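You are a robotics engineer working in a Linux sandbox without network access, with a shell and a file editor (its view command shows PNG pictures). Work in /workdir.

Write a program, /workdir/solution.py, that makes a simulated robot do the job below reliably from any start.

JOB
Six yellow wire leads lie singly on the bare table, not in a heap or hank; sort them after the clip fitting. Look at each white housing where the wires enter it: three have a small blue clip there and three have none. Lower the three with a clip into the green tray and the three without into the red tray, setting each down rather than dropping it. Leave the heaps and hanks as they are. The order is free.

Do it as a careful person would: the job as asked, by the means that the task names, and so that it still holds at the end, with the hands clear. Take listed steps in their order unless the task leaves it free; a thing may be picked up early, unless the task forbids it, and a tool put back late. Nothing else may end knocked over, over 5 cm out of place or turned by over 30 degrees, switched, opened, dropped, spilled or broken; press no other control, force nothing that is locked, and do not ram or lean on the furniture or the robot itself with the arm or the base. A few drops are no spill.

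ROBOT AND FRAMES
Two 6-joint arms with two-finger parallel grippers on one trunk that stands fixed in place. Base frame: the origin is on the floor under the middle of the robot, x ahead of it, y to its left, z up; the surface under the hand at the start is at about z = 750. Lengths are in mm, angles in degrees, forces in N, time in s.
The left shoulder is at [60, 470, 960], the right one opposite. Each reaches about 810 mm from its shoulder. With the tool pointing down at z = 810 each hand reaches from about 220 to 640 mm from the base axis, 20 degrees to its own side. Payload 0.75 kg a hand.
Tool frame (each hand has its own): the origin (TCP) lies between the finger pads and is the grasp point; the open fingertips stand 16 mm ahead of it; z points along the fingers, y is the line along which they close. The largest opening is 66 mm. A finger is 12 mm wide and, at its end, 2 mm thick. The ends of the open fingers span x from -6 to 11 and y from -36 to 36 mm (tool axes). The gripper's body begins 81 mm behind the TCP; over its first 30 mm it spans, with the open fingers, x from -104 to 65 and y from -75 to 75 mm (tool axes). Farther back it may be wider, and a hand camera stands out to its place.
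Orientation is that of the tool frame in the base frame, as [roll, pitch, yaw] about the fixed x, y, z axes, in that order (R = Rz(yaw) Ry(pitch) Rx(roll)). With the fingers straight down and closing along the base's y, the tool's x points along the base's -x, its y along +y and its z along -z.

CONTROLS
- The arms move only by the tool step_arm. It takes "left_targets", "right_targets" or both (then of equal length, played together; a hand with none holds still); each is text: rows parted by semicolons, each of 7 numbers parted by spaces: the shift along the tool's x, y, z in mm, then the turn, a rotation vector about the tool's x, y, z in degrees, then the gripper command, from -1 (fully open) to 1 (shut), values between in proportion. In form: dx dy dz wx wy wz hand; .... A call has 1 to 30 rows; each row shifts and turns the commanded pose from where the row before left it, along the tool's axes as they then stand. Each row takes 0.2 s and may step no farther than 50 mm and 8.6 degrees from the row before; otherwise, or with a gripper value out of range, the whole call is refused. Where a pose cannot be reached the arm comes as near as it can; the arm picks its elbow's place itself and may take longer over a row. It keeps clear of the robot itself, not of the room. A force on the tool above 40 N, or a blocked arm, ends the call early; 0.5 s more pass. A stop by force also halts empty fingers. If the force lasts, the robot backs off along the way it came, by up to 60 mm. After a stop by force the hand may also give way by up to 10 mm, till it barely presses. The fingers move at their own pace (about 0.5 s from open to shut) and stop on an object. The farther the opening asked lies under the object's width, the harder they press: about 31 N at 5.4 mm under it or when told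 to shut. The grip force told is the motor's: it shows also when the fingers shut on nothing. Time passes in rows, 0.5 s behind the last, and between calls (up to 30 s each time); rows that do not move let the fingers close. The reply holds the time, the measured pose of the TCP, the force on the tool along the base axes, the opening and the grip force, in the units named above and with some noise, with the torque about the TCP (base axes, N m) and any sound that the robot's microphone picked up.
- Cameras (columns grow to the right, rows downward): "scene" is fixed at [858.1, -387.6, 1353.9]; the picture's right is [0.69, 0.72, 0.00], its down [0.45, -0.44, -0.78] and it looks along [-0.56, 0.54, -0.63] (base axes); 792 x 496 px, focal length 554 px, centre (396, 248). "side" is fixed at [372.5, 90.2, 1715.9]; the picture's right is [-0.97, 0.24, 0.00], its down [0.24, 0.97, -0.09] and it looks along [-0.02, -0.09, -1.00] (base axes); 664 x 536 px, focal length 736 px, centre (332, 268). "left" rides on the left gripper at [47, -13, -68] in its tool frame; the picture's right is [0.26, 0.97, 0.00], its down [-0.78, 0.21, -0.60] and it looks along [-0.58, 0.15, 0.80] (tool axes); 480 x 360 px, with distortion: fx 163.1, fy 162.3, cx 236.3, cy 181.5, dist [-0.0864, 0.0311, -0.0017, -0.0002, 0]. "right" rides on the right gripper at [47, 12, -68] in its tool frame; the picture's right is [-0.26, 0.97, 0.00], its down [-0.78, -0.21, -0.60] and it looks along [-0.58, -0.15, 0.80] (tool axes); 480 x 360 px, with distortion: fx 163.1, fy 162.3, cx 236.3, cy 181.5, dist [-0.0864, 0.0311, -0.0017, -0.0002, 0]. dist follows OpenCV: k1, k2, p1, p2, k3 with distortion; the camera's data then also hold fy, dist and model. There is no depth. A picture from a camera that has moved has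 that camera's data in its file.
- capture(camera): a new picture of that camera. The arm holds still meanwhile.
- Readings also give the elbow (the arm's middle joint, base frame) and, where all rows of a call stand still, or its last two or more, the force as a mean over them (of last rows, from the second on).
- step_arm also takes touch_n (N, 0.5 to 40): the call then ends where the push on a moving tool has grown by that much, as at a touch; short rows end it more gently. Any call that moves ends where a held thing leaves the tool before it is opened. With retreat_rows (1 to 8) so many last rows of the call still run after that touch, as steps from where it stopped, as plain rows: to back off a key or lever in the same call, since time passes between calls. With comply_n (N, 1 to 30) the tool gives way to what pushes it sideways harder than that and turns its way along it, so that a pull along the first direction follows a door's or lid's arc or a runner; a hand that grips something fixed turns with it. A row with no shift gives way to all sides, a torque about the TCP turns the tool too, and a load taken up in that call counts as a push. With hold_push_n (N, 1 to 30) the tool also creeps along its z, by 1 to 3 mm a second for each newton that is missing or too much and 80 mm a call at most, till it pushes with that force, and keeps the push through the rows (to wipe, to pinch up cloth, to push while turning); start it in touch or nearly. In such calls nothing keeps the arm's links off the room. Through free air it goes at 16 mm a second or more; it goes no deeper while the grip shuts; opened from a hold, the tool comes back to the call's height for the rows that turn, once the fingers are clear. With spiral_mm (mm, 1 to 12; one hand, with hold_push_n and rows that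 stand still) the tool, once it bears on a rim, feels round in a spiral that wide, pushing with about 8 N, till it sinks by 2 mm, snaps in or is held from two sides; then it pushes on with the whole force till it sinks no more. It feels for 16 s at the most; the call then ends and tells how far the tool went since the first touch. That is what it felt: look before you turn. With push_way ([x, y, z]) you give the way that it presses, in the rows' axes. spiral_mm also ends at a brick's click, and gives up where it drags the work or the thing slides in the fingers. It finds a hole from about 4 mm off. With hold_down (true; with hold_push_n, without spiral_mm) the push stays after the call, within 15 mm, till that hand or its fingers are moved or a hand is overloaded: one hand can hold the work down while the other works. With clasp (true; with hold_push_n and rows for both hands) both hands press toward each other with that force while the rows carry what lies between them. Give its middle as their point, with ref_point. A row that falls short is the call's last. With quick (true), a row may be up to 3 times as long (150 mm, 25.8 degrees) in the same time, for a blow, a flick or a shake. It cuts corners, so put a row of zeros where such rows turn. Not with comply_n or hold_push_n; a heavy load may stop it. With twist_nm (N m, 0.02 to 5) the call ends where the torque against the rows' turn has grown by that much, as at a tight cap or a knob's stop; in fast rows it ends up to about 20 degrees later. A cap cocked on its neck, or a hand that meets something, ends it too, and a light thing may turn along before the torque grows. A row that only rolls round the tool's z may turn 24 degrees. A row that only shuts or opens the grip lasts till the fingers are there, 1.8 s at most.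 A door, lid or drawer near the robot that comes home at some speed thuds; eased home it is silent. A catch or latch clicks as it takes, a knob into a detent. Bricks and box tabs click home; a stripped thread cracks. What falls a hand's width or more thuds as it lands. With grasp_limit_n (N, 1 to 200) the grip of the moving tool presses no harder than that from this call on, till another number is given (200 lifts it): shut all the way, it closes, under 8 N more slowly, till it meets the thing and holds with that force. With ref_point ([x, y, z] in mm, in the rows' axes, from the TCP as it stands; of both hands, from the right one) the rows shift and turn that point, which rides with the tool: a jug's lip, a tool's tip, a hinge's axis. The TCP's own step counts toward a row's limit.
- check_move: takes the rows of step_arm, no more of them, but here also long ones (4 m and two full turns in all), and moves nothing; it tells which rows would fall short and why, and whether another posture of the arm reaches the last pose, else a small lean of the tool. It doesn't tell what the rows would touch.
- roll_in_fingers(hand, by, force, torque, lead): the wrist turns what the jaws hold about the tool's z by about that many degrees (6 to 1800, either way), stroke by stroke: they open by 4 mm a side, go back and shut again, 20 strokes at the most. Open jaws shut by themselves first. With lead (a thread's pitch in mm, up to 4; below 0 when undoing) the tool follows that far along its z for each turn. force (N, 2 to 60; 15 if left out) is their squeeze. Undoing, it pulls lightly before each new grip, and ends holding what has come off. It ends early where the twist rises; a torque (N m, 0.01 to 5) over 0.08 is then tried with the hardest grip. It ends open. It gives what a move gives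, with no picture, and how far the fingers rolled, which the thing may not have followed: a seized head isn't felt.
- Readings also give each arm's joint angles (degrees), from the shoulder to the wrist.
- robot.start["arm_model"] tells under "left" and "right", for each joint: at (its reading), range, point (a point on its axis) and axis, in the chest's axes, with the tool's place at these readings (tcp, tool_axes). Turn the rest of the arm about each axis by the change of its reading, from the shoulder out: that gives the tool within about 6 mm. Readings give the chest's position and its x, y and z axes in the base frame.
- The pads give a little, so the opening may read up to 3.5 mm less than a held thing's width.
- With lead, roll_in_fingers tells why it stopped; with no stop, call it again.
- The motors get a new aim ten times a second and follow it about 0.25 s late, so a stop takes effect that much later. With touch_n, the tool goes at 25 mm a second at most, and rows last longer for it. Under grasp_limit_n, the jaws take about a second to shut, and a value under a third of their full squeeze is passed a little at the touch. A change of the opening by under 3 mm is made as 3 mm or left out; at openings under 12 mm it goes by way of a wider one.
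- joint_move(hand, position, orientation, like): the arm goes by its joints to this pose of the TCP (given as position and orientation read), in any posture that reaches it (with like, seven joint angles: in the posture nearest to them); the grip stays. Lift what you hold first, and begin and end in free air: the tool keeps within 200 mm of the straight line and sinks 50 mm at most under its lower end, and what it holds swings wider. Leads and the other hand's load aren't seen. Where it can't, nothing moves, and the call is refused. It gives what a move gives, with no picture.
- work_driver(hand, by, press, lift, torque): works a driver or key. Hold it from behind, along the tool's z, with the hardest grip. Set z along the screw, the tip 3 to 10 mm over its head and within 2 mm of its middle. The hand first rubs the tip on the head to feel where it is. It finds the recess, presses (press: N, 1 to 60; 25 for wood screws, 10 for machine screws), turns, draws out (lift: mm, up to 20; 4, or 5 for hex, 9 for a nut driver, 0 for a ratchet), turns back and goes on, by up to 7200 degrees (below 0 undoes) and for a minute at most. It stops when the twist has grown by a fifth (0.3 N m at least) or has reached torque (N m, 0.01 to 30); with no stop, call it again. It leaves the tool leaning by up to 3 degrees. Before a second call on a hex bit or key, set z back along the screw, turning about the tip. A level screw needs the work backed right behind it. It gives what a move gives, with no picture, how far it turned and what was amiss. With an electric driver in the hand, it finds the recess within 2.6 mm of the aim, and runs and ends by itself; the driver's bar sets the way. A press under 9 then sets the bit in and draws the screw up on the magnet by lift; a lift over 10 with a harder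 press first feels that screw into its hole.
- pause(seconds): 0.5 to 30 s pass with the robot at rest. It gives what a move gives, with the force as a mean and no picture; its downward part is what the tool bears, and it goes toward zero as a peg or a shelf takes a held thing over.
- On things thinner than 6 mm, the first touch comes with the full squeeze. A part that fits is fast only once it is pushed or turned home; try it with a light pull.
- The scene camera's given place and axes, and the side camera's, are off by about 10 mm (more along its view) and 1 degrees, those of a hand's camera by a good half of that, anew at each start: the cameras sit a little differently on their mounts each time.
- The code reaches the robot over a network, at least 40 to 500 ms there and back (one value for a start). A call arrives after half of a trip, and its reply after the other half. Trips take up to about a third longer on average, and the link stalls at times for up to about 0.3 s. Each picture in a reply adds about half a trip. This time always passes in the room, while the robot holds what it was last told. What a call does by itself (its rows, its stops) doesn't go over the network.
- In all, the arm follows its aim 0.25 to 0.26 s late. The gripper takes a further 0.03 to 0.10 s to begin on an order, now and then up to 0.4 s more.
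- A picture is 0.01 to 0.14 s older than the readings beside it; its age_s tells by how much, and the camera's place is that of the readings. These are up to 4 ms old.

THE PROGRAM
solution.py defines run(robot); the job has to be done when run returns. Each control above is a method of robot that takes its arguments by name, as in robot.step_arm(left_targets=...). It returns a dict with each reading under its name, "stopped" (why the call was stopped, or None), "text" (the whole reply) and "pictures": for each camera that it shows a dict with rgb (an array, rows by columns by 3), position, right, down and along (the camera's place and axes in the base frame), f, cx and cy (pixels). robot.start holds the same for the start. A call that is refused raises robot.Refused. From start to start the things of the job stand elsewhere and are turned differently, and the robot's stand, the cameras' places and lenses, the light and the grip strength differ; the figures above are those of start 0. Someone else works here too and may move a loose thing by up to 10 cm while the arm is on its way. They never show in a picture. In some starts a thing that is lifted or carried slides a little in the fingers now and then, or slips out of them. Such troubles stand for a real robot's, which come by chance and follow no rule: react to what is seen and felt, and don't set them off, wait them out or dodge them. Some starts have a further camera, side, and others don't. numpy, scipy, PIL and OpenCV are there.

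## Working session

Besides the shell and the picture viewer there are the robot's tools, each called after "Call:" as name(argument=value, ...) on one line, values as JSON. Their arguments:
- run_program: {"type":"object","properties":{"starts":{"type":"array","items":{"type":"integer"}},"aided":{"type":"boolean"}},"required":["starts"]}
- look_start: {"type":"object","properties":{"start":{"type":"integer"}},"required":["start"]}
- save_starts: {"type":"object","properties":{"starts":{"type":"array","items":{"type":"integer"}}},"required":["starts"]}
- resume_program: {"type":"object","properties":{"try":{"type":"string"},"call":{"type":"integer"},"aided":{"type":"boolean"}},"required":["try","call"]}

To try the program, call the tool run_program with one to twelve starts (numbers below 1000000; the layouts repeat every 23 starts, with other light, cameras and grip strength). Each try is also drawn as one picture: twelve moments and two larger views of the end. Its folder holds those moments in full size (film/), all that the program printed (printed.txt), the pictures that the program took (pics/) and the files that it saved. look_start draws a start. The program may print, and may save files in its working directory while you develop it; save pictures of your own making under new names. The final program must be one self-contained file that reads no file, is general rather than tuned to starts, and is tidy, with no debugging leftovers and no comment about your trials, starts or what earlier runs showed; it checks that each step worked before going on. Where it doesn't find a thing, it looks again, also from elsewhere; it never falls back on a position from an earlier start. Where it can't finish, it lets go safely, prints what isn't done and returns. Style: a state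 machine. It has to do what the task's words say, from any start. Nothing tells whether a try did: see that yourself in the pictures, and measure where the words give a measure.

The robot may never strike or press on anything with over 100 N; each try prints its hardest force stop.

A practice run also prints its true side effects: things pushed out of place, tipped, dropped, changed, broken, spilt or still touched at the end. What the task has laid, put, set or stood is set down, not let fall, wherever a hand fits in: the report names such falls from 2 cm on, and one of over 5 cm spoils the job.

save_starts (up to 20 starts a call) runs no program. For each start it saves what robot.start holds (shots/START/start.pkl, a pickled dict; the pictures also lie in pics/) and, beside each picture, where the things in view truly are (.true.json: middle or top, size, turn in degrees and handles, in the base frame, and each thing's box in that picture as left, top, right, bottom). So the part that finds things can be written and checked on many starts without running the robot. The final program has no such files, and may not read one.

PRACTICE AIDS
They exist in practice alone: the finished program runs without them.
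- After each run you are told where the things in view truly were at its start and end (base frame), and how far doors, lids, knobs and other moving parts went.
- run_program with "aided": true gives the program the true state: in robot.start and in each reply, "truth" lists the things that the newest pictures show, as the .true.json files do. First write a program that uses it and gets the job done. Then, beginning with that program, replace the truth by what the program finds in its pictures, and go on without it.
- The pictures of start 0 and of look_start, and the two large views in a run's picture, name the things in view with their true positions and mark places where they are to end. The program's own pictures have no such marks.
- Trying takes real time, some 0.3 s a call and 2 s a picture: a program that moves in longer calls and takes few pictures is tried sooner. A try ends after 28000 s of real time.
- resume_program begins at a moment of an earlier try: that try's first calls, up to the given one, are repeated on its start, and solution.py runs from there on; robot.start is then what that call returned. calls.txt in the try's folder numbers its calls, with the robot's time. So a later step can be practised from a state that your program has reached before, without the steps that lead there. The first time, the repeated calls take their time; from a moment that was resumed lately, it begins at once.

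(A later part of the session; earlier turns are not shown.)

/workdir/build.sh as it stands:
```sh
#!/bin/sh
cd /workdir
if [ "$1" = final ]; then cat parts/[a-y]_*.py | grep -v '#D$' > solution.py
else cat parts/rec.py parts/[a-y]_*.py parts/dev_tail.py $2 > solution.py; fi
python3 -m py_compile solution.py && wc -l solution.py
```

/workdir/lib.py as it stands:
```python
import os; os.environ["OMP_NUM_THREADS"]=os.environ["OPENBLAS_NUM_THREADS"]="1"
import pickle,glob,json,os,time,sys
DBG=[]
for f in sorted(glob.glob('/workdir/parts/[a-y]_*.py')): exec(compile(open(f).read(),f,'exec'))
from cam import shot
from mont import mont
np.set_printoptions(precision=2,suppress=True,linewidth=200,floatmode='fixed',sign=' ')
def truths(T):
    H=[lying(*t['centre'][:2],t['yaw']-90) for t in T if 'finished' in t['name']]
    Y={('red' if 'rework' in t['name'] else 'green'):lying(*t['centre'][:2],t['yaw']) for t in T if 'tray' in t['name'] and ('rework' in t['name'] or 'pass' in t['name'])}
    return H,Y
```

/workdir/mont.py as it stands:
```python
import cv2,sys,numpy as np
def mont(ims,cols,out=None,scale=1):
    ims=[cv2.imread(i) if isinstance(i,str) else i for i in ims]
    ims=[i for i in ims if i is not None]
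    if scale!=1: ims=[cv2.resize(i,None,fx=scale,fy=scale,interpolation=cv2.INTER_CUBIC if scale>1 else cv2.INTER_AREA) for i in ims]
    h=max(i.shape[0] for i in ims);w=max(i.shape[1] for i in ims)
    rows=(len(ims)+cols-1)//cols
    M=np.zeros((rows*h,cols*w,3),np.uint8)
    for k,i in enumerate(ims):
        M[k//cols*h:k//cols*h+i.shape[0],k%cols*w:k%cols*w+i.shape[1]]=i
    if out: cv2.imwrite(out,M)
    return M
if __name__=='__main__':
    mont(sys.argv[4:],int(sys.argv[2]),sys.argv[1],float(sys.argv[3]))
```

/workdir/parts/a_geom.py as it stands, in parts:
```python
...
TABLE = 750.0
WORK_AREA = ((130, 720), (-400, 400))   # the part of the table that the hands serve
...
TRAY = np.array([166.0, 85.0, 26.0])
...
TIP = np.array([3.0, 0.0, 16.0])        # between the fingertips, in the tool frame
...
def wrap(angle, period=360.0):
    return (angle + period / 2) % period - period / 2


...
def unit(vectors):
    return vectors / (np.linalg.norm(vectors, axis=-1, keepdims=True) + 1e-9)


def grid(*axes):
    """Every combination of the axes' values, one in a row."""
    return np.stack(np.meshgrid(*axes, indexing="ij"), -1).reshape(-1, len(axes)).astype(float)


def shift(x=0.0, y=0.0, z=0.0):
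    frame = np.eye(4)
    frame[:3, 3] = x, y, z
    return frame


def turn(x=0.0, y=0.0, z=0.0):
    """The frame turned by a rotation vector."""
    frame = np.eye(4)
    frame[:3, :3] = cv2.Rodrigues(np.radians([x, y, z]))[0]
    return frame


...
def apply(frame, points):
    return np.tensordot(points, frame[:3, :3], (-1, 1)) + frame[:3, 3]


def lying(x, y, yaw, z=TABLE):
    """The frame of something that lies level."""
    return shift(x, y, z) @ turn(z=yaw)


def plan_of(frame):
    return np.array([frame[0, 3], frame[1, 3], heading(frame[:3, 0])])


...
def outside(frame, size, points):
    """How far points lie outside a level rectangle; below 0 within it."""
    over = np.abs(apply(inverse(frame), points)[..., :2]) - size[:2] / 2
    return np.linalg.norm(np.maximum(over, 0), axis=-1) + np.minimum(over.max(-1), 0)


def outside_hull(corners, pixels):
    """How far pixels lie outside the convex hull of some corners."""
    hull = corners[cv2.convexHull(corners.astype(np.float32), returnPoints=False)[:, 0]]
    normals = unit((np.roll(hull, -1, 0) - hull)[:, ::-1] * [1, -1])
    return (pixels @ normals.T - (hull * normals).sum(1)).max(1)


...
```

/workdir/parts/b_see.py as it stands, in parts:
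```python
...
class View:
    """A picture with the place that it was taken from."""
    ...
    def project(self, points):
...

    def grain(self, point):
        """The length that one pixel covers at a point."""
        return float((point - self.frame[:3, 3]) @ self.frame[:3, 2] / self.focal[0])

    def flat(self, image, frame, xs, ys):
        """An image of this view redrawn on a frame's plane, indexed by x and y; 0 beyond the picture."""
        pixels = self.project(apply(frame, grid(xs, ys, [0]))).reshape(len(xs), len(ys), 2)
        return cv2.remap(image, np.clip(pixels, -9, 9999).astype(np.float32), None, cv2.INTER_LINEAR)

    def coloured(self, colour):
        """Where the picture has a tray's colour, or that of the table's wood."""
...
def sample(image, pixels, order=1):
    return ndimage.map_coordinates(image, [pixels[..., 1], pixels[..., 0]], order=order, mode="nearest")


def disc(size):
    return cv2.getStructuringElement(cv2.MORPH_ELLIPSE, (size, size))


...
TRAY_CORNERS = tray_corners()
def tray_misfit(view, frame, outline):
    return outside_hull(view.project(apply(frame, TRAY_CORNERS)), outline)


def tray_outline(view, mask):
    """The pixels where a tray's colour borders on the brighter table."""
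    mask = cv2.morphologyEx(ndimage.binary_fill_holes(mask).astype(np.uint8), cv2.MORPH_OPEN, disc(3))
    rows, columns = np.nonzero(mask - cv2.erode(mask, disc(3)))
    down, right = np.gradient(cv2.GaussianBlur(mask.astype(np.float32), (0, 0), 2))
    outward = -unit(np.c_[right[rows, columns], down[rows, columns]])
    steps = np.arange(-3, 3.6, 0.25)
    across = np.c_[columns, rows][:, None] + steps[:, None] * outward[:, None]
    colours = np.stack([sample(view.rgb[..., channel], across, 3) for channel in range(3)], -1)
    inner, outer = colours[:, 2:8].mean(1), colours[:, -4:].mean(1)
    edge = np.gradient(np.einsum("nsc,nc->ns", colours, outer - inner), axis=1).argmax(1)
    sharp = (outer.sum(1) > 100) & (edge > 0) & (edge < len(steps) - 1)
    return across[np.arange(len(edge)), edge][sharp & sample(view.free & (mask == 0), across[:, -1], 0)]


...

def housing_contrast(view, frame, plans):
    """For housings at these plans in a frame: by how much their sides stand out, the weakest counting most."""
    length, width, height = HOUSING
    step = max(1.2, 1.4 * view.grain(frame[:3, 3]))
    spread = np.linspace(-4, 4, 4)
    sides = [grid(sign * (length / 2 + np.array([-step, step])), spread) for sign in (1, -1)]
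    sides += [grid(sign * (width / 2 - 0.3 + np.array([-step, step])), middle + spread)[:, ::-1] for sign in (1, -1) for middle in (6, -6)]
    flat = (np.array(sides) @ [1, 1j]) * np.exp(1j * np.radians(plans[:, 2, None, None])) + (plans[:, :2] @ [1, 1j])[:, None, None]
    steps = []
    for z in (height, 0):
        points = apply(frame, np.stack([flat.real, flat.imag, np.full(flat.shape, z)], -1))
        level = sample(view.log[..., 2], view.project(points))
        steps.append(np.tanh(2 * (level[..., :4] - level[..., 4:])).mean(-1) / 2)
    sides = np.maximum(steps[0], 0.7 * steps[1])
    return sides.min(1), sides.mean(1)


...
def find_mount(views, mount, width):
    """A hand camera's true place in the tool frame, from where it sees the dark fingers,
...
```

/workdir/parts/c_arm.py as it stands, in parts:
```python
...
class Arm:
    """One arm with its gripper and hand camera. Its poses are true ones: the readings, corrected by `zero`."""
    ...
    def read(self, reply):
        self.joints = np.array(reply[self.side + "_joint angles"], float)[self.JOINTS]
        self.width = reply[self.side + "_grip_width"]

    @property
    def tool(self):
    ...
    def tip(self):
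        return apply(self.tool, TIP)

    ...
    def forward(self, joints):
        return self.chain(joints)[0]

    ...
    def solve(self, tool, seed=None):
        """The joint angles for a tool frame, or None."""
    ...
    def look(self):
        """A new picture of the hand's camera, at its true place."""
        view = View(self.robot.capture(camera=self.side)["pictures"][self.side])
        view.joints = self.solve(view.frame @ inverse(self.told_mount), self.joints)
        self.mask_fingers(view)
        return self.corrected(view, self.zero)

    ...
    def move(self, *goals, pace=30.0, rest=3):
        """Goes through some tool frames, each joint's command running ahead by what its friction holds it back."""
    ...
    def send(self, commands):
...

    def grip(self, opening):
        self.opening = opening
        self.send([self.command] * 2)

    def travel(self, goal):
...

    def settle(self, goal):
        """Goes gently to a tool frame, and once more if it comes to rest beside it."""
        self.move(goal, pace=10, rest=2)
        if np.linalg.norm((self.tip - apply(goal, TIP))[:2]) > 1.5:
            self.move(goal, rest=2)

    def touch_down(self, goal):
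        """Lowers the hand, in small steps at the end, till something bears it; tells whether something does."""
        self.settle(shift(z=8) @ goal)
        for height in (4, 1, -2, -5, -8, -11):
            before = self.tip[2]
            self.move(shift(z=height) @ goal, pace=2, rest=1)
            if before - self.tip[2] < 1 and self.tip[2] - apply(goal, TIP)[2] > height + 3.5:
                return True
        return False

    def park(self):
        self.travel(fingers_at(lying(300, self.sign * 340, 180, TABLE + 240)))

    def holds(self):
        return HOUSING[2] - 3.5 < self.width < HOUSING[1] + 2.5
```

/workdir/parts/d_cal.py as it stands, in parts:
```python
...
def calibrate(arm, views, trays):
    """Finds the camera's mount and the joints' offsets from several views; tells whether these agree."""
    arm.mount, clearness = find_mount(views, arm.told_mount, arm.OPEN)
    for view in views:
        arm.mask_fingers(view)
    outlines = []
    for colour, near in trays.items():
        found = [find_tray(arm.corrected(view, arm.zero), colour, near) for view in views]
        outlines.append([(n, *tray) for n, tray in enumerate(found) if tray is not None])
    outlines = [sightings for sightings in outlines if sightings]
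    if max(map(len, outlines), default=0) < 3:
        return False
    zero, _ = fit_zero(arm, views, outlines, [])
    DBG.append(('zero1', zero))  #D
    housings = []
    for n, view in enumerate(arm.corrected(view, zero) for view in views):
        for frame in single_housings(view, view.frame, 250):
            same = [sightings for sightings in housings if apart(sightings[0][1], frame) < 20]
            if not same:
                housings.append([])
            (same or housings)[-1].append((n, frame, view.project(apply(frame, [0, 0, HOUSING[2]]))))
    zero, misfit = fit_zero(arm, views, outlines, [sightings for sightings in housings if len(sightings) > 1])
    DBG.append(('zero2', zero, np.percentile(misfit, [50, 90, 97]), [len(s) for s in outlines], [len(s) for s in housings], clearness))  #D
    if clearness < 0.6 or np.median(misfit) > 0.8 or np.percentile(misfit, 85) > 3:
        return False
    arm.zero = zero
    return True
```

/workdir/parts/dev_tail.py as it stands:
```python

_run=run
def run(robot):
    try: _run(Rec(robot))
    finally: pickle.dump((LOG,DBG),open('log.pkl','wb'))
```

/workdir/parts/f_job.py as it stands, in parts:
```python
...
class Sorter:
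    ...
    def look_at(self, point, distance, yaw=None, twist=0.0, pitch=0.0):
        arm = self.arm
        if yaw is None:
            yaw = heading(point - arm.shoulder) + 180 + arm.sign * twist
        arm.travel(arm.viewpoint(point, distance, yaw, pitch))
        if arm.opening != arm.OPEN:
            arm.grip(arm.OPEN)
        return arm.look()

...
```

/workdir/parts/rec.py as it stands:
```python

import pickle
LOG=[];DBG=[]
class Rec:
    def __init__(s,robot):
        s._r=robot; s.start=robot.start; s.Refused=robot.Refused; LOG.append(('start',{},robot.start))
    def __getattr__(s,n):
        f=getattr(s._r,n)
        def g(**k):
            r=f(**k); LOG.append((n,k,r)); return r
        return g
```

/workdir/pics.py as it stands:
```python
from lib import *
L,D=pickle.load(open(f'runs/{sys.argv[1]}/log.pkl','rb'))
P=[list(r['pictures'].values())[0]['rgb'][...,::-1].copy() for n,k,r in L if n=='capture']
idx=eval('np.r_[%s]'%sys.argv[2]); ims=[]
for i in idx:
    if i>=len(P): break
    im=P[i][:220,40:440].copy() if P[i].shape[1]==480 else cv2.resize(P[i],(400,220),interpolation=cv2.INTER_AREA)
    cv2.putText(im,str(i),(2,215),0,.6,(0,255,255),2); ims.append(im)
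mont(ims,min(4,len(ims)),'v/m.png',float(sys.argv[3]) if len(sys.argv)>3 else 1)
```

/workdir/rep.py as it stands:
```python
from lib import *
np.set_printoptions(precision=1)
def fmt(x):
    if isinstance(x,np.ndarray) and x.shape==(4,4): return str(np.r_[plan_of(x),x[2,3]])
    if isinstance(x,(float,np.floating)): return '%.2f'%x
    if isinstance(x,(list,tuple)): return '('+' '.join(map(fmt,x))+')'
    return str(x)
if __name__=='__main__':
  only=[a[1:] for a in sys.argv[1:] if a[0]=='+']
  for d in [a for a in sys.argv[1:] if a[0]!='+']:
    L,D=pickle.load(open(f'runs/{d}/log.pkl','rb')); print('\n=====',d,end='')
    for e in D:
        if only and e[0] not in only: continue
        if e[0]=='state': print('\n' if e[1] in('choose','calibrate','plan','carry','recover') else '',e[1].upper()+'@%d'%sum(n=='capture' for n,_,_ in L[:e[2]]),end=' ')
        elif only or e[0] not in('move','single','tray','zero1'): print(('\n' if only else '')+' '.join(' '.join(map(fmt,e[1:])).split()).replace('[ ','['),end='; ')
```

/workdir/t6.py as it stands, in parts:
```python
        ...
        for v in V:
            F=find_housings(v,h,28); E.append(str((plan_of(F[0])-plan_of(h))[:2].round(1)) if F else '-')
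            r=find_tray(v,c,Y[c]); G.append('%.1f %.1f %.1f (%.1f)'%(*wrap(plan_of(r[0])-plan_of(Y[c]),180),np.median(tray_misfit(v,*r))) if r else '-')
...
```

```bash
cd /workdir && python3 rep.py 012_start0; cat > calls.py <<'E'
from lib import *
L,D=pickle.load(open(f'runs/{sys.argv[1]}/log.pkl','rb'))
print()
for i in eval('range(len(L))[%s]'%sys.argv[2]):
    n,k,r=L[i]
    if n=='step_arm':
        s=list(k)[0].split('_')[0]; R=np.array([[float(v) for v in row.split()] for row in k[s+'_targets'].split(';')])
        print(i,s[0],len(R),R[:,:3].sum(0).round(1),r[s+'_position'],'F',r[s+'_contact_force'],'w',r[s+'_grip_width'],r[s+'_finger_force'],(r['stopped'] or '')[:70],[l[:90] for l in r['text'].split('\n') if 'reach' in l or 'sound' in l or 'heard' in l])
    else: print(i,n)
E
python3 calls.py 012_start0 30:; python3 calls.py 011_start0 32:42
```

```text
===== 012_start0 SURVEY@0 
 CALIBRATE@1 [-0.0 -0.9 0.5 1.6 1.4 -0.9] [0.5 1.7 2.3] (6 4) (4 6 1 1 2 3) 1.00; [-0.0 0.3 -0.8 1.1 1.1 1.7] [0.4 1.5 2.3] (2 6) (4 1 3 5) 1.00; 
 CHOOSE@13  INSPECT@13 [326.4 -80.8 -89.5 750.0] 0.19 -18.00;  READ_CLIP@14 [327.5 -80.6 -89.0 750.0] 0.39 0.00 [-0.2 1.1 0.5]; 
 PLAN@15 21.31 0 26 [-0.0 0.0 0.0] [-63.4 16.0 1.3] [0.1 -0.0] -7.99;  GRASP@15 [0.6 -0.9 0.2];  BACK_OFF@15 
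30 capture
31 r 2 [ 0.00  0.00  0.00] [326.6, -82.8, 917.2] F [11.5, 16.1, -0.9] w 40.0 0.1  []
32 r 20 [ -8.70  17.20 125.50] [326.1, -63.3, 810.7] F [2.3, 4.1, 5.5] w 40.0 0.0  []
33 capture
34 r 2 [ 0.00  0.00  0.00] [325.6, -64.3, 808.9] F [-2.0, -2.5, 4.1] w 26.1 0.0  []
35 r 2 [ 11.20  -4.70 -11.30] [328.3, -77.4, 802.2] F [11.1, 17.2, -4.7] w 26.1 0.0  []
36 r 5 [  7.50   4.60  49.30] [328.6, -79.7, 773.3] F [1.3, 2.5, 4.6] w 26.1 0.1  []
37 r 4 [ 0.40 -0.30  4.10] [329.2, -80.2, 768.1] F [1.7, 4.5, 4.9] w 26.1 0.0  []
38 r 2 [ 0.10 -0.20  2.40] [329.2, -80.6, 765.7] F [2.0, 5.4, 5.4] w 26.1 0.0  []
39 r 3 [-0.50  0.60  3.30] [329.7, -80.8, 765.4] F [4.4, 6.5, 14.8] w 25.2 0.1  []
40 r 4 [-0.80  1.00  3.10] [329.8, -80.8, 765.6] F [0.9, 0.9, 18.7] w 24.9 0.0  []
41 r 2 [ 0.00  0.00  0.00] [333.1, -80.3, 765.5] F [5.0, 7.5, 1.5] w 9.9 31.3 stopped in row 1 (right hand): the force on the tool passed its limit  []
42 r 20 [ 200.00 -135.10 -245.00] [302.9, -346.0, 1005.9] F [11.1, 7.2, 2.0] w 9.9 31.3  []

32 r 20 [ -8.80  13.10 127.10] [327.1, -63.6, 808.2] F [1.9, 2.4, 4.1] w 40.0 0.0  []
33 capture
34 r 2 [ 0.00  0.00  0.00] [326.5, -64.3, 807.2] F [2.7, 2.3, 4.5] w 26.1 0.0  []
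35 r 2 [ 10.70  -4.60 -11.80] [329.2, -77.2, 800.8] F [10.4, 16.4, -5.8] w 26.1 0.0  []
36 r 5 [  7.20   5.20  49.70] [329.1, -79.3, 771.4] F [2.7, 3.4, 5.0] w 26.1 0.0  []
37 r 4 [ 0.20 -0.10  4.10] [329.8, -79.9, 766.3] F [2.6, 4.9, 4.6] w 26.1 0.2  []
38 r 3 [-2.50 -0.70  1.00] [330.0, -80.3, 765.5] F [-5.9, -8.3, 6.9] w 25.8 0.0  []
39 r 4 [-2.10 -0.50  2.10] [330.6, -79.8, 765.5] F [-5.5, -8.7, 14.2] w 25.2 0.0  []
40 r 2 [ 0.00  0.00  0.00] [332.2, -79.0, 765.6] F [-5.8, -11.9, 13.7] w 10.1 31.5  []
41 r 2 [ -5.70  -3.60 -31.90] [329.6, -77.3, 773.6] F [4.8, 8.0, -8.1] w 9.9 31.1  []
```

```bash
cd /workdir && python3 - <<'E'
s=open('parts/c_arm.py').read()
a=s.index("    def settle("); b=s.index("    def park(")
s=s[:a]+'''    def touch_down(self, goal):
        """Lowers the hand till something bears it, and takes the push off; gives its height over the goal."""
        def height():
            return self.tip[2] - apply(goal, TIP)[2]

        drag = np.inf
        for above, pace in ((17, 10), (7, 5)):
            self.move(shift(z=above) @ goal, pace=pace, rest=1)
            drag = min(drag, self.push)
            if height() > above + 5:
                break
        for _ in range(20):
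            before = height()
            self.send([self.solve(shift(z=-2) @ self.forward(self.command), self.command)])
            if height() < -10 or (self.push > max(drag, 4) + 3 and before - height() < 0.8):
                break
        self.send([self.joints + self.lag.mean(0)])
        return height()

'''+s[b:]
s=s.replace('''        self.width = reply[self.side + "_grip_width"]
''','''        self.width = reply[self.side + "_grip_width"]
        self.push = reply[self.side + "_contact_force"][2]
''')
s=s.replace('''    def grip(self, opening):
        self.opening = opening
        self.send([self.command] * 2)''','''    def grip(self, opening):
        if opening != self.opening:
            self.opening = opening
            self.send([self.command] * 2)''')
open('parts/c_arm.py','w').write(s)
s=open('parts/f_job.py').read()
s=s.replace('''        if arm.opening != arm.OPEN:
            arm.grip(arm.OPEN)''','''        arm.grip(arm.OPEN)''')
open('parts/f_job.py','w').write(s)
E
./build.sh
```

```text
996 solution.py
```

Call:
run_program(starts=[0], aided=true)

```text
start 0: the program ran to its end; ended at 108 s after 49 calls; force stops 0; side effects: lead done is still touched; picture: runs/013_start0/film.png
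truly, at the start (base frame, mm): finished wire lead middle [450.0, 132.0, 754.0], turned 0.0 degrees; pass tray middle [565.0, 148.0, 763.0], turned -95.0 degrees; finished wire lead middle [450.0, -88.0, 754.0], turned 0.0 degrees; rework tray middle [553.0, -77.0, 763.0], turned -90.0 degrees; finished wire lead middle [390.0, 132.0, 754.0], turned 0.0 degrees; finished wire lead middle [390.0, -88.0, 754.0], turned 0.0 degrees; finished wire lead middle [330.0, 132.0, 754.0], turned 0.0 degrees; finished wire lead middle [330.0, -88.0, 754.0], turned 0.0 degrees; parts scale tare button middle [539.0, -314.0, 769.0], slid to -0.0 (shut 0.0, open 2.0); checker test key middle [638.0, -35.0, 794.0], slid to -0.0 (shut 0.0, open 3.0); checker power switch middle [638.0, 3.0, 791.0], turned to -12.0 degrees (shut -12.0, open 12.0); parts scale middle [625.0, -259.0, 759.0], turned -90.0 degrees
truly, at the end (base frame, mm): finished wire lead middle [450.0, 132.0, 754.0], turned 0.0 degrees; pass tray middle [565.0, 148.0, 763.0], turned -95.0 degrees; finished wire lead middle [450.0, -88.0, 754.0], turned 0.0 degrees; rework tray middle [553.0, -77.0, 763.0], turned -90.0 degrees; finished wire lead middle [390.0, 132.0, 754.0], turned 0.0 degrees; finished wire lead middle [390.0, -88.0, 754.0], turned 0.0 degrees; finished wire lead middle [330.0, 132.0, 754.0], turned 0.0 degrees; finished wire lead middle [296.0, -345.0, 992.0], turned -90.0 degrees; parts scale tare button middle [539.0, -314.0, 769.0], slid to -0.0 (shut 0.0, open 2.0); retainer clip middle [390.0, 122.0, 755.0], turned 0.0 degrees; flexible wire lead middle [625.0, 309.0, 783.0], turned 122.0 degrees; banded lead hank middle [661.0, 342.0, 769.0], turned -90.0 degrees; flexible wire lead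 middle [651.0, 310.0, 775.0], turned 135.0 degrees; parts scale middle [625.0, -259.0, 759.0], turned -90.0 degrees
truly, parts that move: parts scale tare button slides from 0 (shut) to 2 (open) mm: -0 at the start, -0 to -0 on the way, -0 at the end; checker test key slides from 0 (shut) to 3 (open) mm: -0 at the start, -0 to -0 on the way, -0 at the end; checker power switch turns from -12 (shut) to 12 (open) degrees: -12 at the start, -12 to -12 on the way, -12 at the end
Not done: tray lost
```

```bash
cd /workdir && python3 calls.py 013_start0 35:48; python3 rep.py 013_start0 +tray | tail -n 2; cat > replay.py <<'E'
from lib import *
import lib
class End(Exception): pass
class Replay:
    class Refused(Exception): pass
    def __init__(s,d):
        s.L,s.D=pickle.load(open(f'runs/{d}/log.pkl','rb')); s.start=s.L[0][2]
def views(d):
    """hand views of a run, with that run's calibration"""
    rb=Replay(d); A={s:Arm(rb,s) for s in('left','right')}; Z=[e for e in rb.D if e[0]=='zero2']; out=[]
    for k,s in enumerate(A):
        P=[View(r['pictures'][s]) for n,kw,r in rb.L if n=='capture' and kw['camera']==s][:6]
        if P: A[s].mount=find_mount(P,A[s].told_mount,66)[0]
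        C=[e for e in rb.D if e[0]=='cal' and e[1]==s]
        A[s].zero=C[-1][2] if C else Z[-k][1]
    for n,k,r in rb.L[1:]:
        if n=='step_arm':
            for a in A.values(): a.read(r)
        if n=='capture':
            rb.capture=lambda camera:r; c=k['camera']
            v=A[c].look() if c in A else View(r['pictures'][c]); v.arm=A.get(c); v.truth=r.get('truth'); out.append(v)
    return out
def draw_tray(v,f,im=None,k=2):
    if im is None: im=cv2.resize((v.rgb+40*~v.free[...,None]*np.array([0,0,1])).clip(0,255).astype(np.uint8)[...,::-1],None,fx=k,fy=k,interpolation=cv2.INTER_CUBIC)
    if f is not None: cv2.polylines(im,[cv2.convexHull((((v.project(apply(f,TRAY_CORNERS))+.5)*k-.5)*16).astype(np.int32))],True,(0,255,255),1,cv2.LINE_AA,4)
    return im
E
cat > t7.py <<'E'
from replay import *
v=views('013_start0')[-1]
im=draw_tray(v,lying(550,-72,90))
for p in tray_outline(v,v.coloured('red')): cv2.circle(im,tuple(np.rint((p+.5)*2-.5).astype(int)),1,(255,0,255))
cv2.imwrite('v/m.png',im[:500])
E
python3 t7.py
```

```text
35 r 2 [ 11.90  -4.40 -10.30] [329.6, -78.1, 802.4] F [10.8, 16.2, -5.4] w 26.1 0.0  []
36 r 4 [  6.60   4.40  40.00] [330.2, -79.5, 782.2] F [1.9, 3.3, 4.7] w 26.1 0.1  []
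37 r 4 [ 0.20 -0.00 10.00] [330.1, -79.4, 771.5] F [1.8, 3.4, 5.7] w 26.1 0.0  []
38 r 1 [-0.00  0.00  2.00] [330.2, -79.6, 769.3] F [2.4, 5.4, 5.2] w 26.1 0.0  []
39 r 1 [-0.00  0.00  2.00] [330.1, -80.0, 767.1] F [3.1, 4.4, 5.7] w 26.1 0.1  []
40 r 1 [-0.00  0.00  2.00] [329.9, -80.6, 765.7] F [-0.3, 1.0, 9.3] w 25.8 0.0  []
41 r 1 [-0.00  0.00  2.00] [330.1, -80.5, 765.7] F [-0.6, 1.7, 10.5] w 25.5 0.0  []
42 r 1 [ -5.30  -2.70 -13.10] [329.8, -80.6, 765.8] F [-2.2, -1.5, -1.5] w 26.1 0.0  []
43 r 2 [ 0.00  0.00  0.00] [330.2, -80.4, 766.0] F [-3.4, -6.1, 0.2] w 9.9 30.8  []
44 r 2 [ -3.10  -2.50 -18.90] [330.5, -79.8, 774.7] F [3.9, 6.0, -8.0] w 9.9 30.9  []
45 r 4 [ 3.40  4.10 -9.50] [330.9, -78.5, 800.7] F [-9.3, -16.3, 1.8] w 9.9 31.1  []
46 r 30 [ -84.40 -121.20    4.60] [496.5, -155.5, 800.5] F [-18.9, -11.1, 0.7] w 9.9 31.7  []
47 r 11 [-37.00  29.00  -2.50] [539.3, -175.9, 799.3] F [-21.4, -10.3, 2.1] w 9.9 30.6  []
red 1.39 456.04 0.18 0.48; 
red 0.92 317.99 0.46 0.17; 
```

View /workdir/v/m.png

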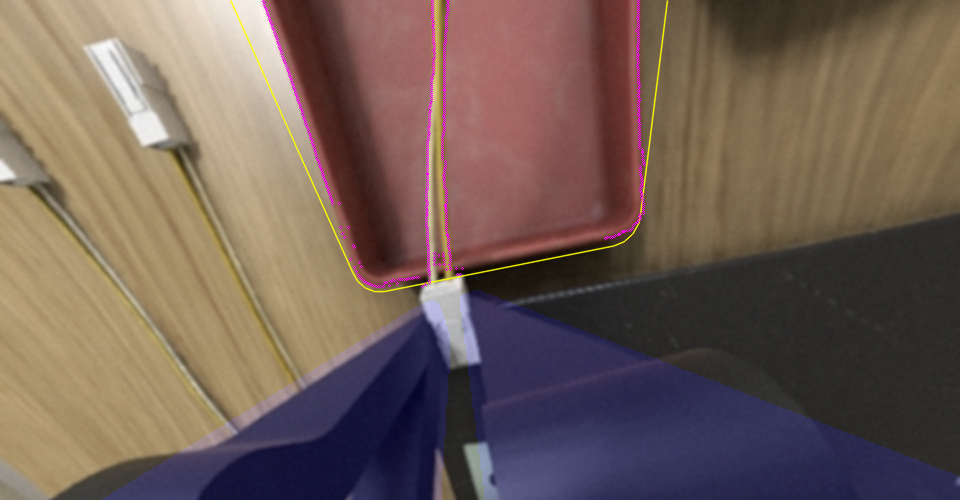

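```bash
cd /workdir && python3 - <<'E'
s=open('parts/b_see.py').read()
a=s.index("def tray_outline"); b=s.index("def housing_contrast")
s=s[:a]+'''def tray_outline(view, mask, frame):
    """The pixels of the outer border of the coloured patch that lies about where a tray would."""
    labels, count = ndimage.label(cv2.morphologyEx(mask.astype(np.uint8), cv2.MORPH_OPEN, disc(3)))
    inside = view.flat(labels.astype(np.float32), frame @ shift(z=20), np.arange(-70, 71, 5), np.arange(-30, 31, 5))
    patch = np.isin(labels, [label for label in range(1, count + 1) if np.sum(inside == label) > 5]).astype(np.uint8)
    border = np.argwhere(patch - cv2.erode(patch, disc(3)))[:, ::-1]
    if len(border) < 40:
        return border
    border = border[outside_hull(border, border) > -2.5]
    slopes = np.gradient(cv2.GaussianBlur(patch.astype(np.float32), (0, 0), 2))
    outward = -unit(np.c_[sample(slopes[1], border), sample(slopes[0], border)])
    across = border[:, None] + np.arange(-3, 3.6, 0.25)[:, None] * outward[:, None]
    colours = np.stack([sample(view.rgb[..., channel], across, 3) for channel in range(3)], -1)
    change = colours[:, -4:].mean(1) - colours[:, 2:8].mean(1)
    edge = np.gradient(np.einsum("nsc,nc->ns", colours, change), axis=1).argmax(1)
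    sharp = (edge > 0) & (edge < across.shape[1] - 1) & sample(view.free, across[:, -1], 0)
    return across[np.arange(len(edge)), edge][sharp]


def find_tray(view, colour, near=None):
    """A tray's frame and its outline in the picture, or None."""
    mask = view.coloured(colour) & view.free
    spans = WORK_AREA if near is None else near[:2, 3, None] + [-240, 240]
    xs, ys = (np.arange(low, high, 4.0) for low, high in spans)
    evidence = np.where(mask, 1, -np.clip(view.log[..., 1] - 3.4, 0.2, 1)) * view.free
    evidence = view.flat(evidence, shift(z=TABLE + 20), xs, ys)
    best = (0, 0, 0, 0)
    for yaw in range(0, 180, 6):
        beyond = outside(turn(z=yaw), TRAY, grid(*[np.arange(-116, 117, 4)] * 2, [0])).reshape(59, 59)
        shape = (beyond < 0) - 0.7 * ((beyond > 4) & (beyond < 20))
        match = cv2.filter2D(evidence, -1, shape / np.sum(beyond < 0), borderType=cv2.BORDER_CONSTANT)
        i, j = np.unravel_index(match.argmax(), match.shape)
        best = max(best, (match[i, j], xs[i], ys[j], yaw))
    match, *plan = best
    outline = tray_outline(view, mask, lying(*plan))
    if match < (0.8 if near is None else 0.3) or len(outline) < 40:
        return None
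    for scale in (3, 0.7):
        fit = least_squares(lambda p: tray_misfit(view, lying(*p), outline), plan, loss="cauchy", f_scale=scale)
        plan = fit.x
    grain = np.linalg.norm(view.frame[:3, 3] - lying(*plan)[:3, 3]) / view.focal[0]
    close = np.abs(fit.fun) < 2 + 4 / grain
    slopes = np.array([(tray_misfit(view, lying(*plan + step), outline) - fit.fun) * close for step in np.eye(3)])
    firmness = np.linalg.svd(slopes, compute_uv=False).min()
    DBG.append(('tray', colour, match, close.sum() * grain, close.mean(), firmness, np.median(np.abs(fit.fun))))  #D
    if firmness < 1 or close.mean() < 0.6 or close.sum() < max(40, 130 / grain):
        return None
    return lying(*plan), outline


'''+s[b:]
open('parts/b_see.py','w').write(s)
s=open('parts/d_cal.py').read()
s=s.replace("    arm.zero = zero\n","    arm.zero = zero\n    DBG.append(('cal', arm.side, zero))  #D\n")
open('parts/d_cal.py','w').write(s)
E
sed -i "s/'tray','zero1')/'tray','zero1','cal')/" rep.py; ./build.sh; cat > t7.py <<'E'
from replay import *
for v in views('013_start0'):
    DBG.clear(); Y=truths(v.truth)[1]; o=''
    for c in Y:
        r=find_tray(v,c,Y[c]); o+=' | %s %s'%(c,None if r is None else wrap(plan_of(r[0])-plan_of(Y[c]),180))
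    print(o,*[np.array(d[2:]) for d in DBG])
E
python3 t7.py | tr -s ' '
```

```text
1003 solution.py
 | green [15.63 -8.85 0.24] | red [11.50 -1.91 -0.74] [ 1.31 359.79 0.96 4.60 0.57] [ 1.29 314.88 0.89 4.77 0.46]
 | green [-11.63 -8.44 -0.44] | red [-10.10 -10.02 -0.35] [ 1.31 431.78 1.00 4.01 0.20] [ 0.56 224.33 1.00 1.53 0.17]
 | green [-9.57 -5.79 -0.47] | red [-12.22 -7.26 -0.99] [ 1.26 475.19 1.00 4.58 0.12] [ 0.98 289.90 1.00 2.41 0.31]
 | green [-5.79 -7.03 -0.61] | red [-9.15 -8.64 -1.04] [ 1.43 609.56 1.00 6.57 0.40] [ 0.99 277.44 1.00 2.06 0.26]
 | green [-9.86 -7.76 -0.42] | red [-10.88 -10.17 -0.42] [ 1.22 408.24 1.00 4.96 0.34] [ 1.10 509.42 1.00 4.56 0.40]
 | green [-10.34 -8.17 -0.61] | red [-10.52 -9.46 -0.57] [ 1.37 399.28 1.00 5.04 0.18] [ 0.58 342.82 1.00 2.41 0.25]
 | green [-9.56 -9.11 -0.34] | red None [ 1.19 460.65 1.00 4.61 0.23] [ 0.30 501.78 1.00 0.00 0.00]
 | green [ 1.08 9.45 0.51] | red [ 1.82 6.08 -0.24] [ 1.26 337.86 0.98 2.03 0.15] [ 1.22 433.81 1.00 3.97 0.37]
 | green None | red [-0.39 6.00 0.07] [ 1.08 359.03 1.00 4.76 0.38]
 | green [ 2.54 12.33 0.53] | red [ 2.97 8.62 -0.14] [ 0.94 245.19 1.00 1.90 0.19] [ 1.39 553.15 1.00 6.98 0.56]
 | green [-1.65 8.31 0.76] | red [-1.43 5.78 0.14] [ 0.35 305.28 0.99 2.45 0.32] [ 1.19 419.15 1.00 5.02 0.42]
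 | green None | red [-1.48 6.02 0.17] [ 1.01 413.56 1.00 4.83 0.28]
 | green None | red [-2.71 5.25 0.01] [ 0.69 778.81 1.00 0.00 0.00] [ 1.40 471.97 1.00 5.59 0.48]
 | green None | red [ 2.60 7.91 0.02] [ 0.92 323.76 1.00 2.10 0.18]
 | green None | red [ 45.29 21.90 -89.86] [ 0.48 183.77 0.91 2.14 0.28]
 | green None | red [-9.99 6.23 5.52] [ 0.49 213.26 0.68 6.58 2.94]
```

Call:
run_program(starts=[0], aided=true)

```text
start 0: the program ran to its end; ended at 110 s after 50 calls; force stops 0; side effects: lead done is still touched; picture: runs/014_start0/film.png
truly, at the start (base frame, mm): finished wire lead middle [450.0, 132.0, 754.0], turned 0.0 degrees; pass tray middle [565.0, 148.0, 763.0], turned -95.0 degrees; finished wire lead middle [450.0, -88.0, 754.0], turned 0.0 degrees; rework tray middle [553.0, -77.0, 763.0], turned -90.0 degrees; finished wire lead middle [390.0, 132.0, 754.0], turned 0.0 degrees; finished wire lead middle [390.0, -88.0, 754.0], turned 0.0 degrees; finished wire lead middle [330.0, 132.0, 754.0], turned 0.0 degrees; finished wire lead middle [330.0, -88.0, 754.0], turned 0.0 degrees; parts scale tare button middle [539.0, -314.0, 769.0], slid to -0.0 (shut 0.0, open 2.0); checker test key middle [638.0, -35.0, 794.0], slid to -0.0 (shut 0.0, open 3.0); checker power switch middle [638.0, 3.0, 791.0], turned to -12.0 degrees (shut -12.0, open 12.0); parts scale middle [625.0, -259.0, 759.0], turned -90.0 degrees
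truly, at the end (base frame, mm): finished wire lead middle [450.0, 132.0, 754.0], turned 0.0 degrees; pass tray middle [565.0, 148.0, 763.0], turned -95.0 degrees; finished wire lead middle [450.0, -88.0, 754.0], turned 0.0 degrees; rework tray middle [553.0, -77.0, 763.0], turned -90.0 degrees; finished wire lead middle [390.0, 132.0, 754.0], turned 0.0 degrees; finished wire lead middle [390.0, -88.0, 754.0], turned 0.0 degrees; finished wire lead middle [330.0, 132.0, 754.0], turned 0.0 degrees; finished wire lead middle [301.0, -346.0, 992.0], turned -90.0 degrees; parts scale tare button middle [539.0, -314.0, 769.0], slid to -0.0 (shut 0.0, open 2.0); retainer clip middle [390.0, 122.0, 755.0], turned 0.0 degrees; flexible wire lead middle [625.0, 309.0, 783.0], turned 122.0 degrees; banded lead hank middle [661.0, 342.0, 769.0], turned -90.0 degrees; parts scale middle [625.0, -259.0, 759.0], turned -90.0 degrees; flexible wire lead middle [651.0, 310.0, 775.0], turned 135.0 degrees
truly, parts that move: parts scale tare button slides from 0 (shut) to 2 (open) mm: -0 at the start, -0 to -0 on the way, -0 at the end; checker test key slides from 0 (shut) to 3 (open) mm: -0 at the start, -0 to -0 on the way, -0 at the end; checker power switch turns from -12 (shut) to 12 (open) degrees: -12 at the start, -12 to -12 on the way, -12 at the end
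Not done: tray lost
```

```bash
cd /workdir && python3 - <<'E'
s=open('parts/b_see.py').read()
s=s.replace('''    return outside_hull(view.project(apply(frame, TRAY_CORNERS)), outline)
''','''    """By about how many pixels the rays of an outline pass outside a tray."""
    rays, corners = outline @ view.frame[:3, :3].T, apply(frame, TRAY_CORNERS) - view.frame[:3, 3]
    steep = np.maximum(-rays[:, 2], 0.1)
    return outside_hull(corners[:, :2] / -corners[:, 2:], rays[:, :2] / steep[:, None]) * steep * view.focal[0]
''')
s=s.replace('''    def grain(self''','''    def rays(self, pixels):
        """The directions of some pixels, in the camera's axes."""
        flat = cv2.undistortPoints((pixels - self.centre) / self.focal, np.eye(3), self.lens)[:, 0]
        return unit(np.c_[flat, np.ones(len(flat))])

    def grain(self''')
s=s.replace('''    for scale in (3, 0.7):
        fit =''','''    outline = view.rays(outline)
    for scale in (3, 0.7):
        fit =''').replace("A tray's frame and its outline in the picture, or None.","A tray's frame and the rays of its outline, or None.")
s=s.replace("best = max(best, (match[i, j], xs[i], ys[j], yaw))","turned = 0 if near is None else abs(wrap(yaw - plan_of(near)[2], 180))\n        best = max(best, (match[i, j] - turned / 600, xs[i], ys[j], yaw))")
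open('parts/b_see.py','w').write(s)
E
./build.sh;python3 t7.py | tr -s ' ' | tail -n 4; sed -i 's/find_housings(v,h,28)/single_housings(v,h,28)/' t6.py; python3 t6.py | tr -s ' '
```

```text
1013 solution.py
 | green [-4.53 7.86 1.03] | red [-2.40 5.41 -0.12] [ 0.69 334.27 1.00 2.11 0.27] [ 1.40 472.10 1.00 5.11 0.48]
 | green None | red [ 2.15 8.00 0.13] [ 0.92 323.45 1.00 2.49 0.24]
 | green None | red None [ 0.38 178.06 0.97 0.46 0.27]
 | green None | red [-2.73 7.13 0.19] [ 0.49 310.53 0.98 6.68 0.39]
4 right True 6.1s tip z 754.1
 [-0.00 -0.80 0.29 0.13 -0.34 -4.65]
 [-0.00 -0.56 -0.18 0.20 0.17 -4.72] [ 0.44 1.61 4.46] [3, 6] [5, 6, 6, 1, 1] 1.0
 [ 2.30 3.50] [ 1.50 3.00] [ 1.00 2.50] [ 2.70 2.00] [ 2.30 3.30] [ 2.00 2.60]
 1.4 2.3 0.2 (-0.0) | 4.2 2.5 0.6 (-0.2) | 2.8 2.1 0.1 (0.0) | 2.8 1.9 0.1 (0.0) | 1.9 1.6 0.2 (-0.1) | 3.0 3.3 0.4 (-0.3)
4 left True 5.6s tip z 752.9
 [-0.00 -0.35 0.16 -2.21 0.52 0.61]
 [-0.00 0.02 -0.38 -2.27 0.48 -1.71] [ 0.48 1.04 1.83] [5, 3] [4, 5, 5, 1] 1.0
 [ 6.20 3.30] [ 5.90 3.50] [ 5.80 3.30] [ 6.50 2.20] [ 7.70 3.50] -
 8.4 5.8 1.2 (-0.4) | 8.3 4.8 0.9 (-0.4) | 8.5 5.7 0.9 (-0.1) | 6.3 5.3 0.7 (-0.2) | 10.9 6.4 -0.7 (-0.4) | -
8 right True 4.1s tip z 752.3
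 [-0.00 -1.08 1.44 0.84 -2.52 1.18]
 [-0.00 -1.09 1.10 1.07 -1.82 1.14] [ 0.47 1.25 2.34] [6, 6] [4, 6, 6, 1] 1.0
 [ 3.20 1.00] [ 4.50 0.70] [ 5.00 1.50] [ 3.00 0.90] [ 3.00 3.80] [ 2.70 1.80]
 3.3 3.0 1.3 (-0.1) | 4.2 3.8 1.0 (0.1) | 6.1 4.1 0.7 (0.0) | 3.8 3.0 1.2 (0.1) | 2.8 4.7 1.0 (-0.2) | 5.4 5.1 1.0 (0.0)
8 left True 3.3s tip z 751.5
 [-0.00 -0.22 -0.43 2.59 1.06 -3.38]
 [-0.00 0.17 -0.89 2.36 0.89 -5.24] [ 0.47 1.51 2.01] [5, 3] [4, 6, 5, 1] 1.0
 [-1.50 -6.50] [-3.20 -7.50] [-3.70 -7.70] [-1.30 -6.50] [-1.80 -5.00] -
 -2.1 -10.4 -1.1 (-0.2) | -4.4 -11.4 -1.1 (-0.2) | -3.5 -9.7 -0.8 (0.1) | -1.6 -8.8 -1.2 (-0.2) | -2.4 -6.4 -1.0 (-0.2) | -
21 right True 3.7s tip z 750.5
 [-0.00 -0.60 0.44 1.41 -0.20 -2.71]
 [-0.00 -0.56 0.31 1.41 -0.05 -2.82] [ 0.37 1.26 1.92] [4, 6] [5, 5, 6, 1] 1.0
 [-1.80 6.50] [-1.80 7.50] [-1.70 6.70] [-1.80 4.50] [-3.70 5.70] [-2.70 6.50]
 -1.5 8.0 0.5 (-0.1) | -2.0 9.9 0.7 (0.0) | -2.1 7.9 1.0 (0.1) | -1.5 5.1 1.0 (-0.1) | -3.8 6.6 0.8 (-0.2) | -1.7 9.9 0.5 (-0.1)
21 left True 3.9s tip z 754.0
 [-0.00 -0.11 -0.34 -1.85 -1.34 -1.40]
 [-0.00 -0.27 -0.26 -1.77 -1.02 -1.27] [ 0.39 1.16 1.76] [6, 2] [1, 1, 6, 6, 2, 1] 1.0
 [ 9.20 3.30] [ 9.20 3.50] [ 9.50 3.00] [ 9.20 3.20] [ 8.50 2.80] [ 9.70 2.50]
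 9.3 1.9 0.4 (-0.4) | 9.9 4.5 0.7 (0.1) | 12.5 4.6 0.4 (0.1) | 10.2 2.5 0.2 (-0.1) | 9.2 2.1 -0.2 (-0.4) | 11.8 4.9 0.5 (0.0)
```

Call:
run_program(starts=[0], aided=true)

```text
start 0: the program ran to its end; ended at 217 s after 118 calls; force stops 0; side effects: lead done is still touched; picture: runs/015_start0/film.png
truly, at the start (base frame, mm): finished wire lead middle [450.0, 132.0, 754.0], turned 0.0 degrees; pass tray middle [565.0, 148.0, 763.0], turned -95.0 degrees; finished wire lead middle [450.0, -88.0, 754.0], turned 0.0 degrees; rework tray middle [553.0, -77.0, 763.0], turned -90.0 degrees; finished wire lead middle [390.0, 132.0, 754.0], turned 0.0 degrees; finished wire lead middle [390.0, -88.0, 754.0], turned 0.0 degrees; finished wire lead middle [330.0, 132.0, 754.0], turned 0.0 degrees; finished wire lead middle [330.0, -88.0, 754.0], turned 0.0 degrees; parts scale tare button middle [539.0, -314.0, 769.0], slid to -0.0 (shut 0.0, open 2.0); checker test key middle [638.0, -35.0, 794.0], slid to -0.0 (shut 0.0, open 3.0); checker power switch middle [638.0, 3.0, 791.0], turned to -12.0 degrees (shut -12.0, open 12.0); parts scale middle [625.0, -259.0, 759.0], turned -90.0 degrees
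truly, at the end (base frame, mm): finished wire lead middle [450.0, 132.0, 754.0], turned 0.0 degrees; pass tray middle [565.0, 148.0, 763.0], turned -95.0 degrees; finished wire lead middle [300.0, -350.0, 989.0], turned -91.0 degrees; rework tray middle [555.0, -75.0, 763.0], turned -90.0 degrees; finished wire lead middle [390.0, 132.0, 754.0], turned 0.0 degrees; finished wire lead middle [576.0, -135.0, 758.0], turned 178.0 degrees; finished wire lead middle [330.0, 132.0, 754.0], turned 0.0 degrees; finished wire lead middle [537.0, -135.0, 758.0], turned -180.0 degrees; parts scale tare button middle [539.0, -314.0, 769.0], slid to -0.0 (shut 0.0, open 2.0); flexible wire lead middle [625.0, 309.0, 783.0], turned 122.0 degrees; banded lead hank middle [661.0, 342.0, 769.0], turned -90.0 degrees; parts scale middle [625.0, -259.0, 759.0], turned -90.0 degrees; flexible wire lead middle [651.0, 310.0, 775.0], turned 135.0 degrees
truly, parts that move: parts scale tare button slides from 0 (shut) to 2 (open) mm: -0 at the start, -0 to -0 on the way, -0 at the end; checker test key slides from 0 (shut) to 3 (open) mm: -0 at the start, -0 to -0 on the way, -0 at the end; checker power switch turns from -12 (shut) to 12 (open) degrees: -12 at the start, -12 to -12 on the way, -12 at the end
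Not done: tray lost
```

```bash
cd /workdir && python3 rep.py 015_start0; python3 rep.py 015_start0 +tray | tail -n 2; python3 pics.py 015_start0 13:25
```

```text
===== 015_start0 SURVEY@0 
 CALIBRATE@1 [-0.0 -0.9 0.4 1.4 1.6 -0.7] [0.6 1.6 2.1] (6 5) (4 6 1 1 2 3) 1.00; [-0.0 0.4 -1.0 1.4 1.2 1.2] [0.7 1.5 2.0] (4 6) (4 1 3 5) 1.00; 
 CHOOSE@13  INSPECT@13 [324.8 -80.0 -86.5 750.0] 0.18 -26.00;  READ_CLIP@14 [326.6 -80.0 -87.5 750.0] 0.39 0.00 [0.2 1.8 -1.0]; 
 PLAN@15 21.92 0 26 [-0.0 0.0 0.0] [-63.2 16.0 3.1] [0.1 -0.0] -9.82;  GRASP@15 [0.3 -1.5 0.4]; 
 CARRY@15  LINE_UP@15 [-3.5 0.2 -0.8];  SET_DOWN@16 [2.2 3.7 3.8];  VERIFY@16 (([18.9 17.4 -94.1] 0.02) ([-56.9 18.6 -177.6] 0.43) ([33.8 -6.6 -125.4] 0.02) ([63.4 -22.9 -74.7] 0.04)); 
 CHOOSE@17  INSPECT@17 [384.3 -79.4 -89.5 750.0] 0.15 22.00;  READ_CLIP@18 [386.9 -80.1 -89.7 750.0] 0.38 0.00 [0.7 2.6 -0.3]; 
 PLAN@19 29.54 0 26 [-0.0 0.0 0.0] [-63.4 -20.0 -1.0] [0.1 -0.1] 9.46;  GRASP@19 [0.2 -0.3 0.5]; 
 CARRY@19  LINE_UP@19 [-2.5 0.7 -0.0];  SET_DOWN@20 [3.4 3.3 6.2];  VERIFY@20 (([-56.6 20.8 -177.7] 0.43) ([-9.1 24.7 -91.3] 0.03) ([59.5 -13.1 -48.0] 0.00) ([23.3 -10.5 -12.2] 0.06) ([-56.9 -18.2 -4.8] 0.41) ([57.9 -28.5 -9.3] 0.03)); 
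 CHOOSE@21  INSPECT@21 [444.4 -80.0 -89.5 750.0] 0.24 4.00;  READ_CLIP@22 [446.6 -80.8 -88.5 750.0] 0.38 0.00 [0.8 2.2 0.9]; 
 PLAN@23 51.39 30 26 [30.0 0.8 0.0] [62.9 -12.0 174.2] [0.0 0.4] 0.78;  GRASP@23 [-0.3 -0.5 3.6]; 
 CARRY@23  LINE_UP@23 green 0.76 474.55 1.00 2.81 0.35; 
red 0.72 337.57 1.00 4.49 0.22; 
```

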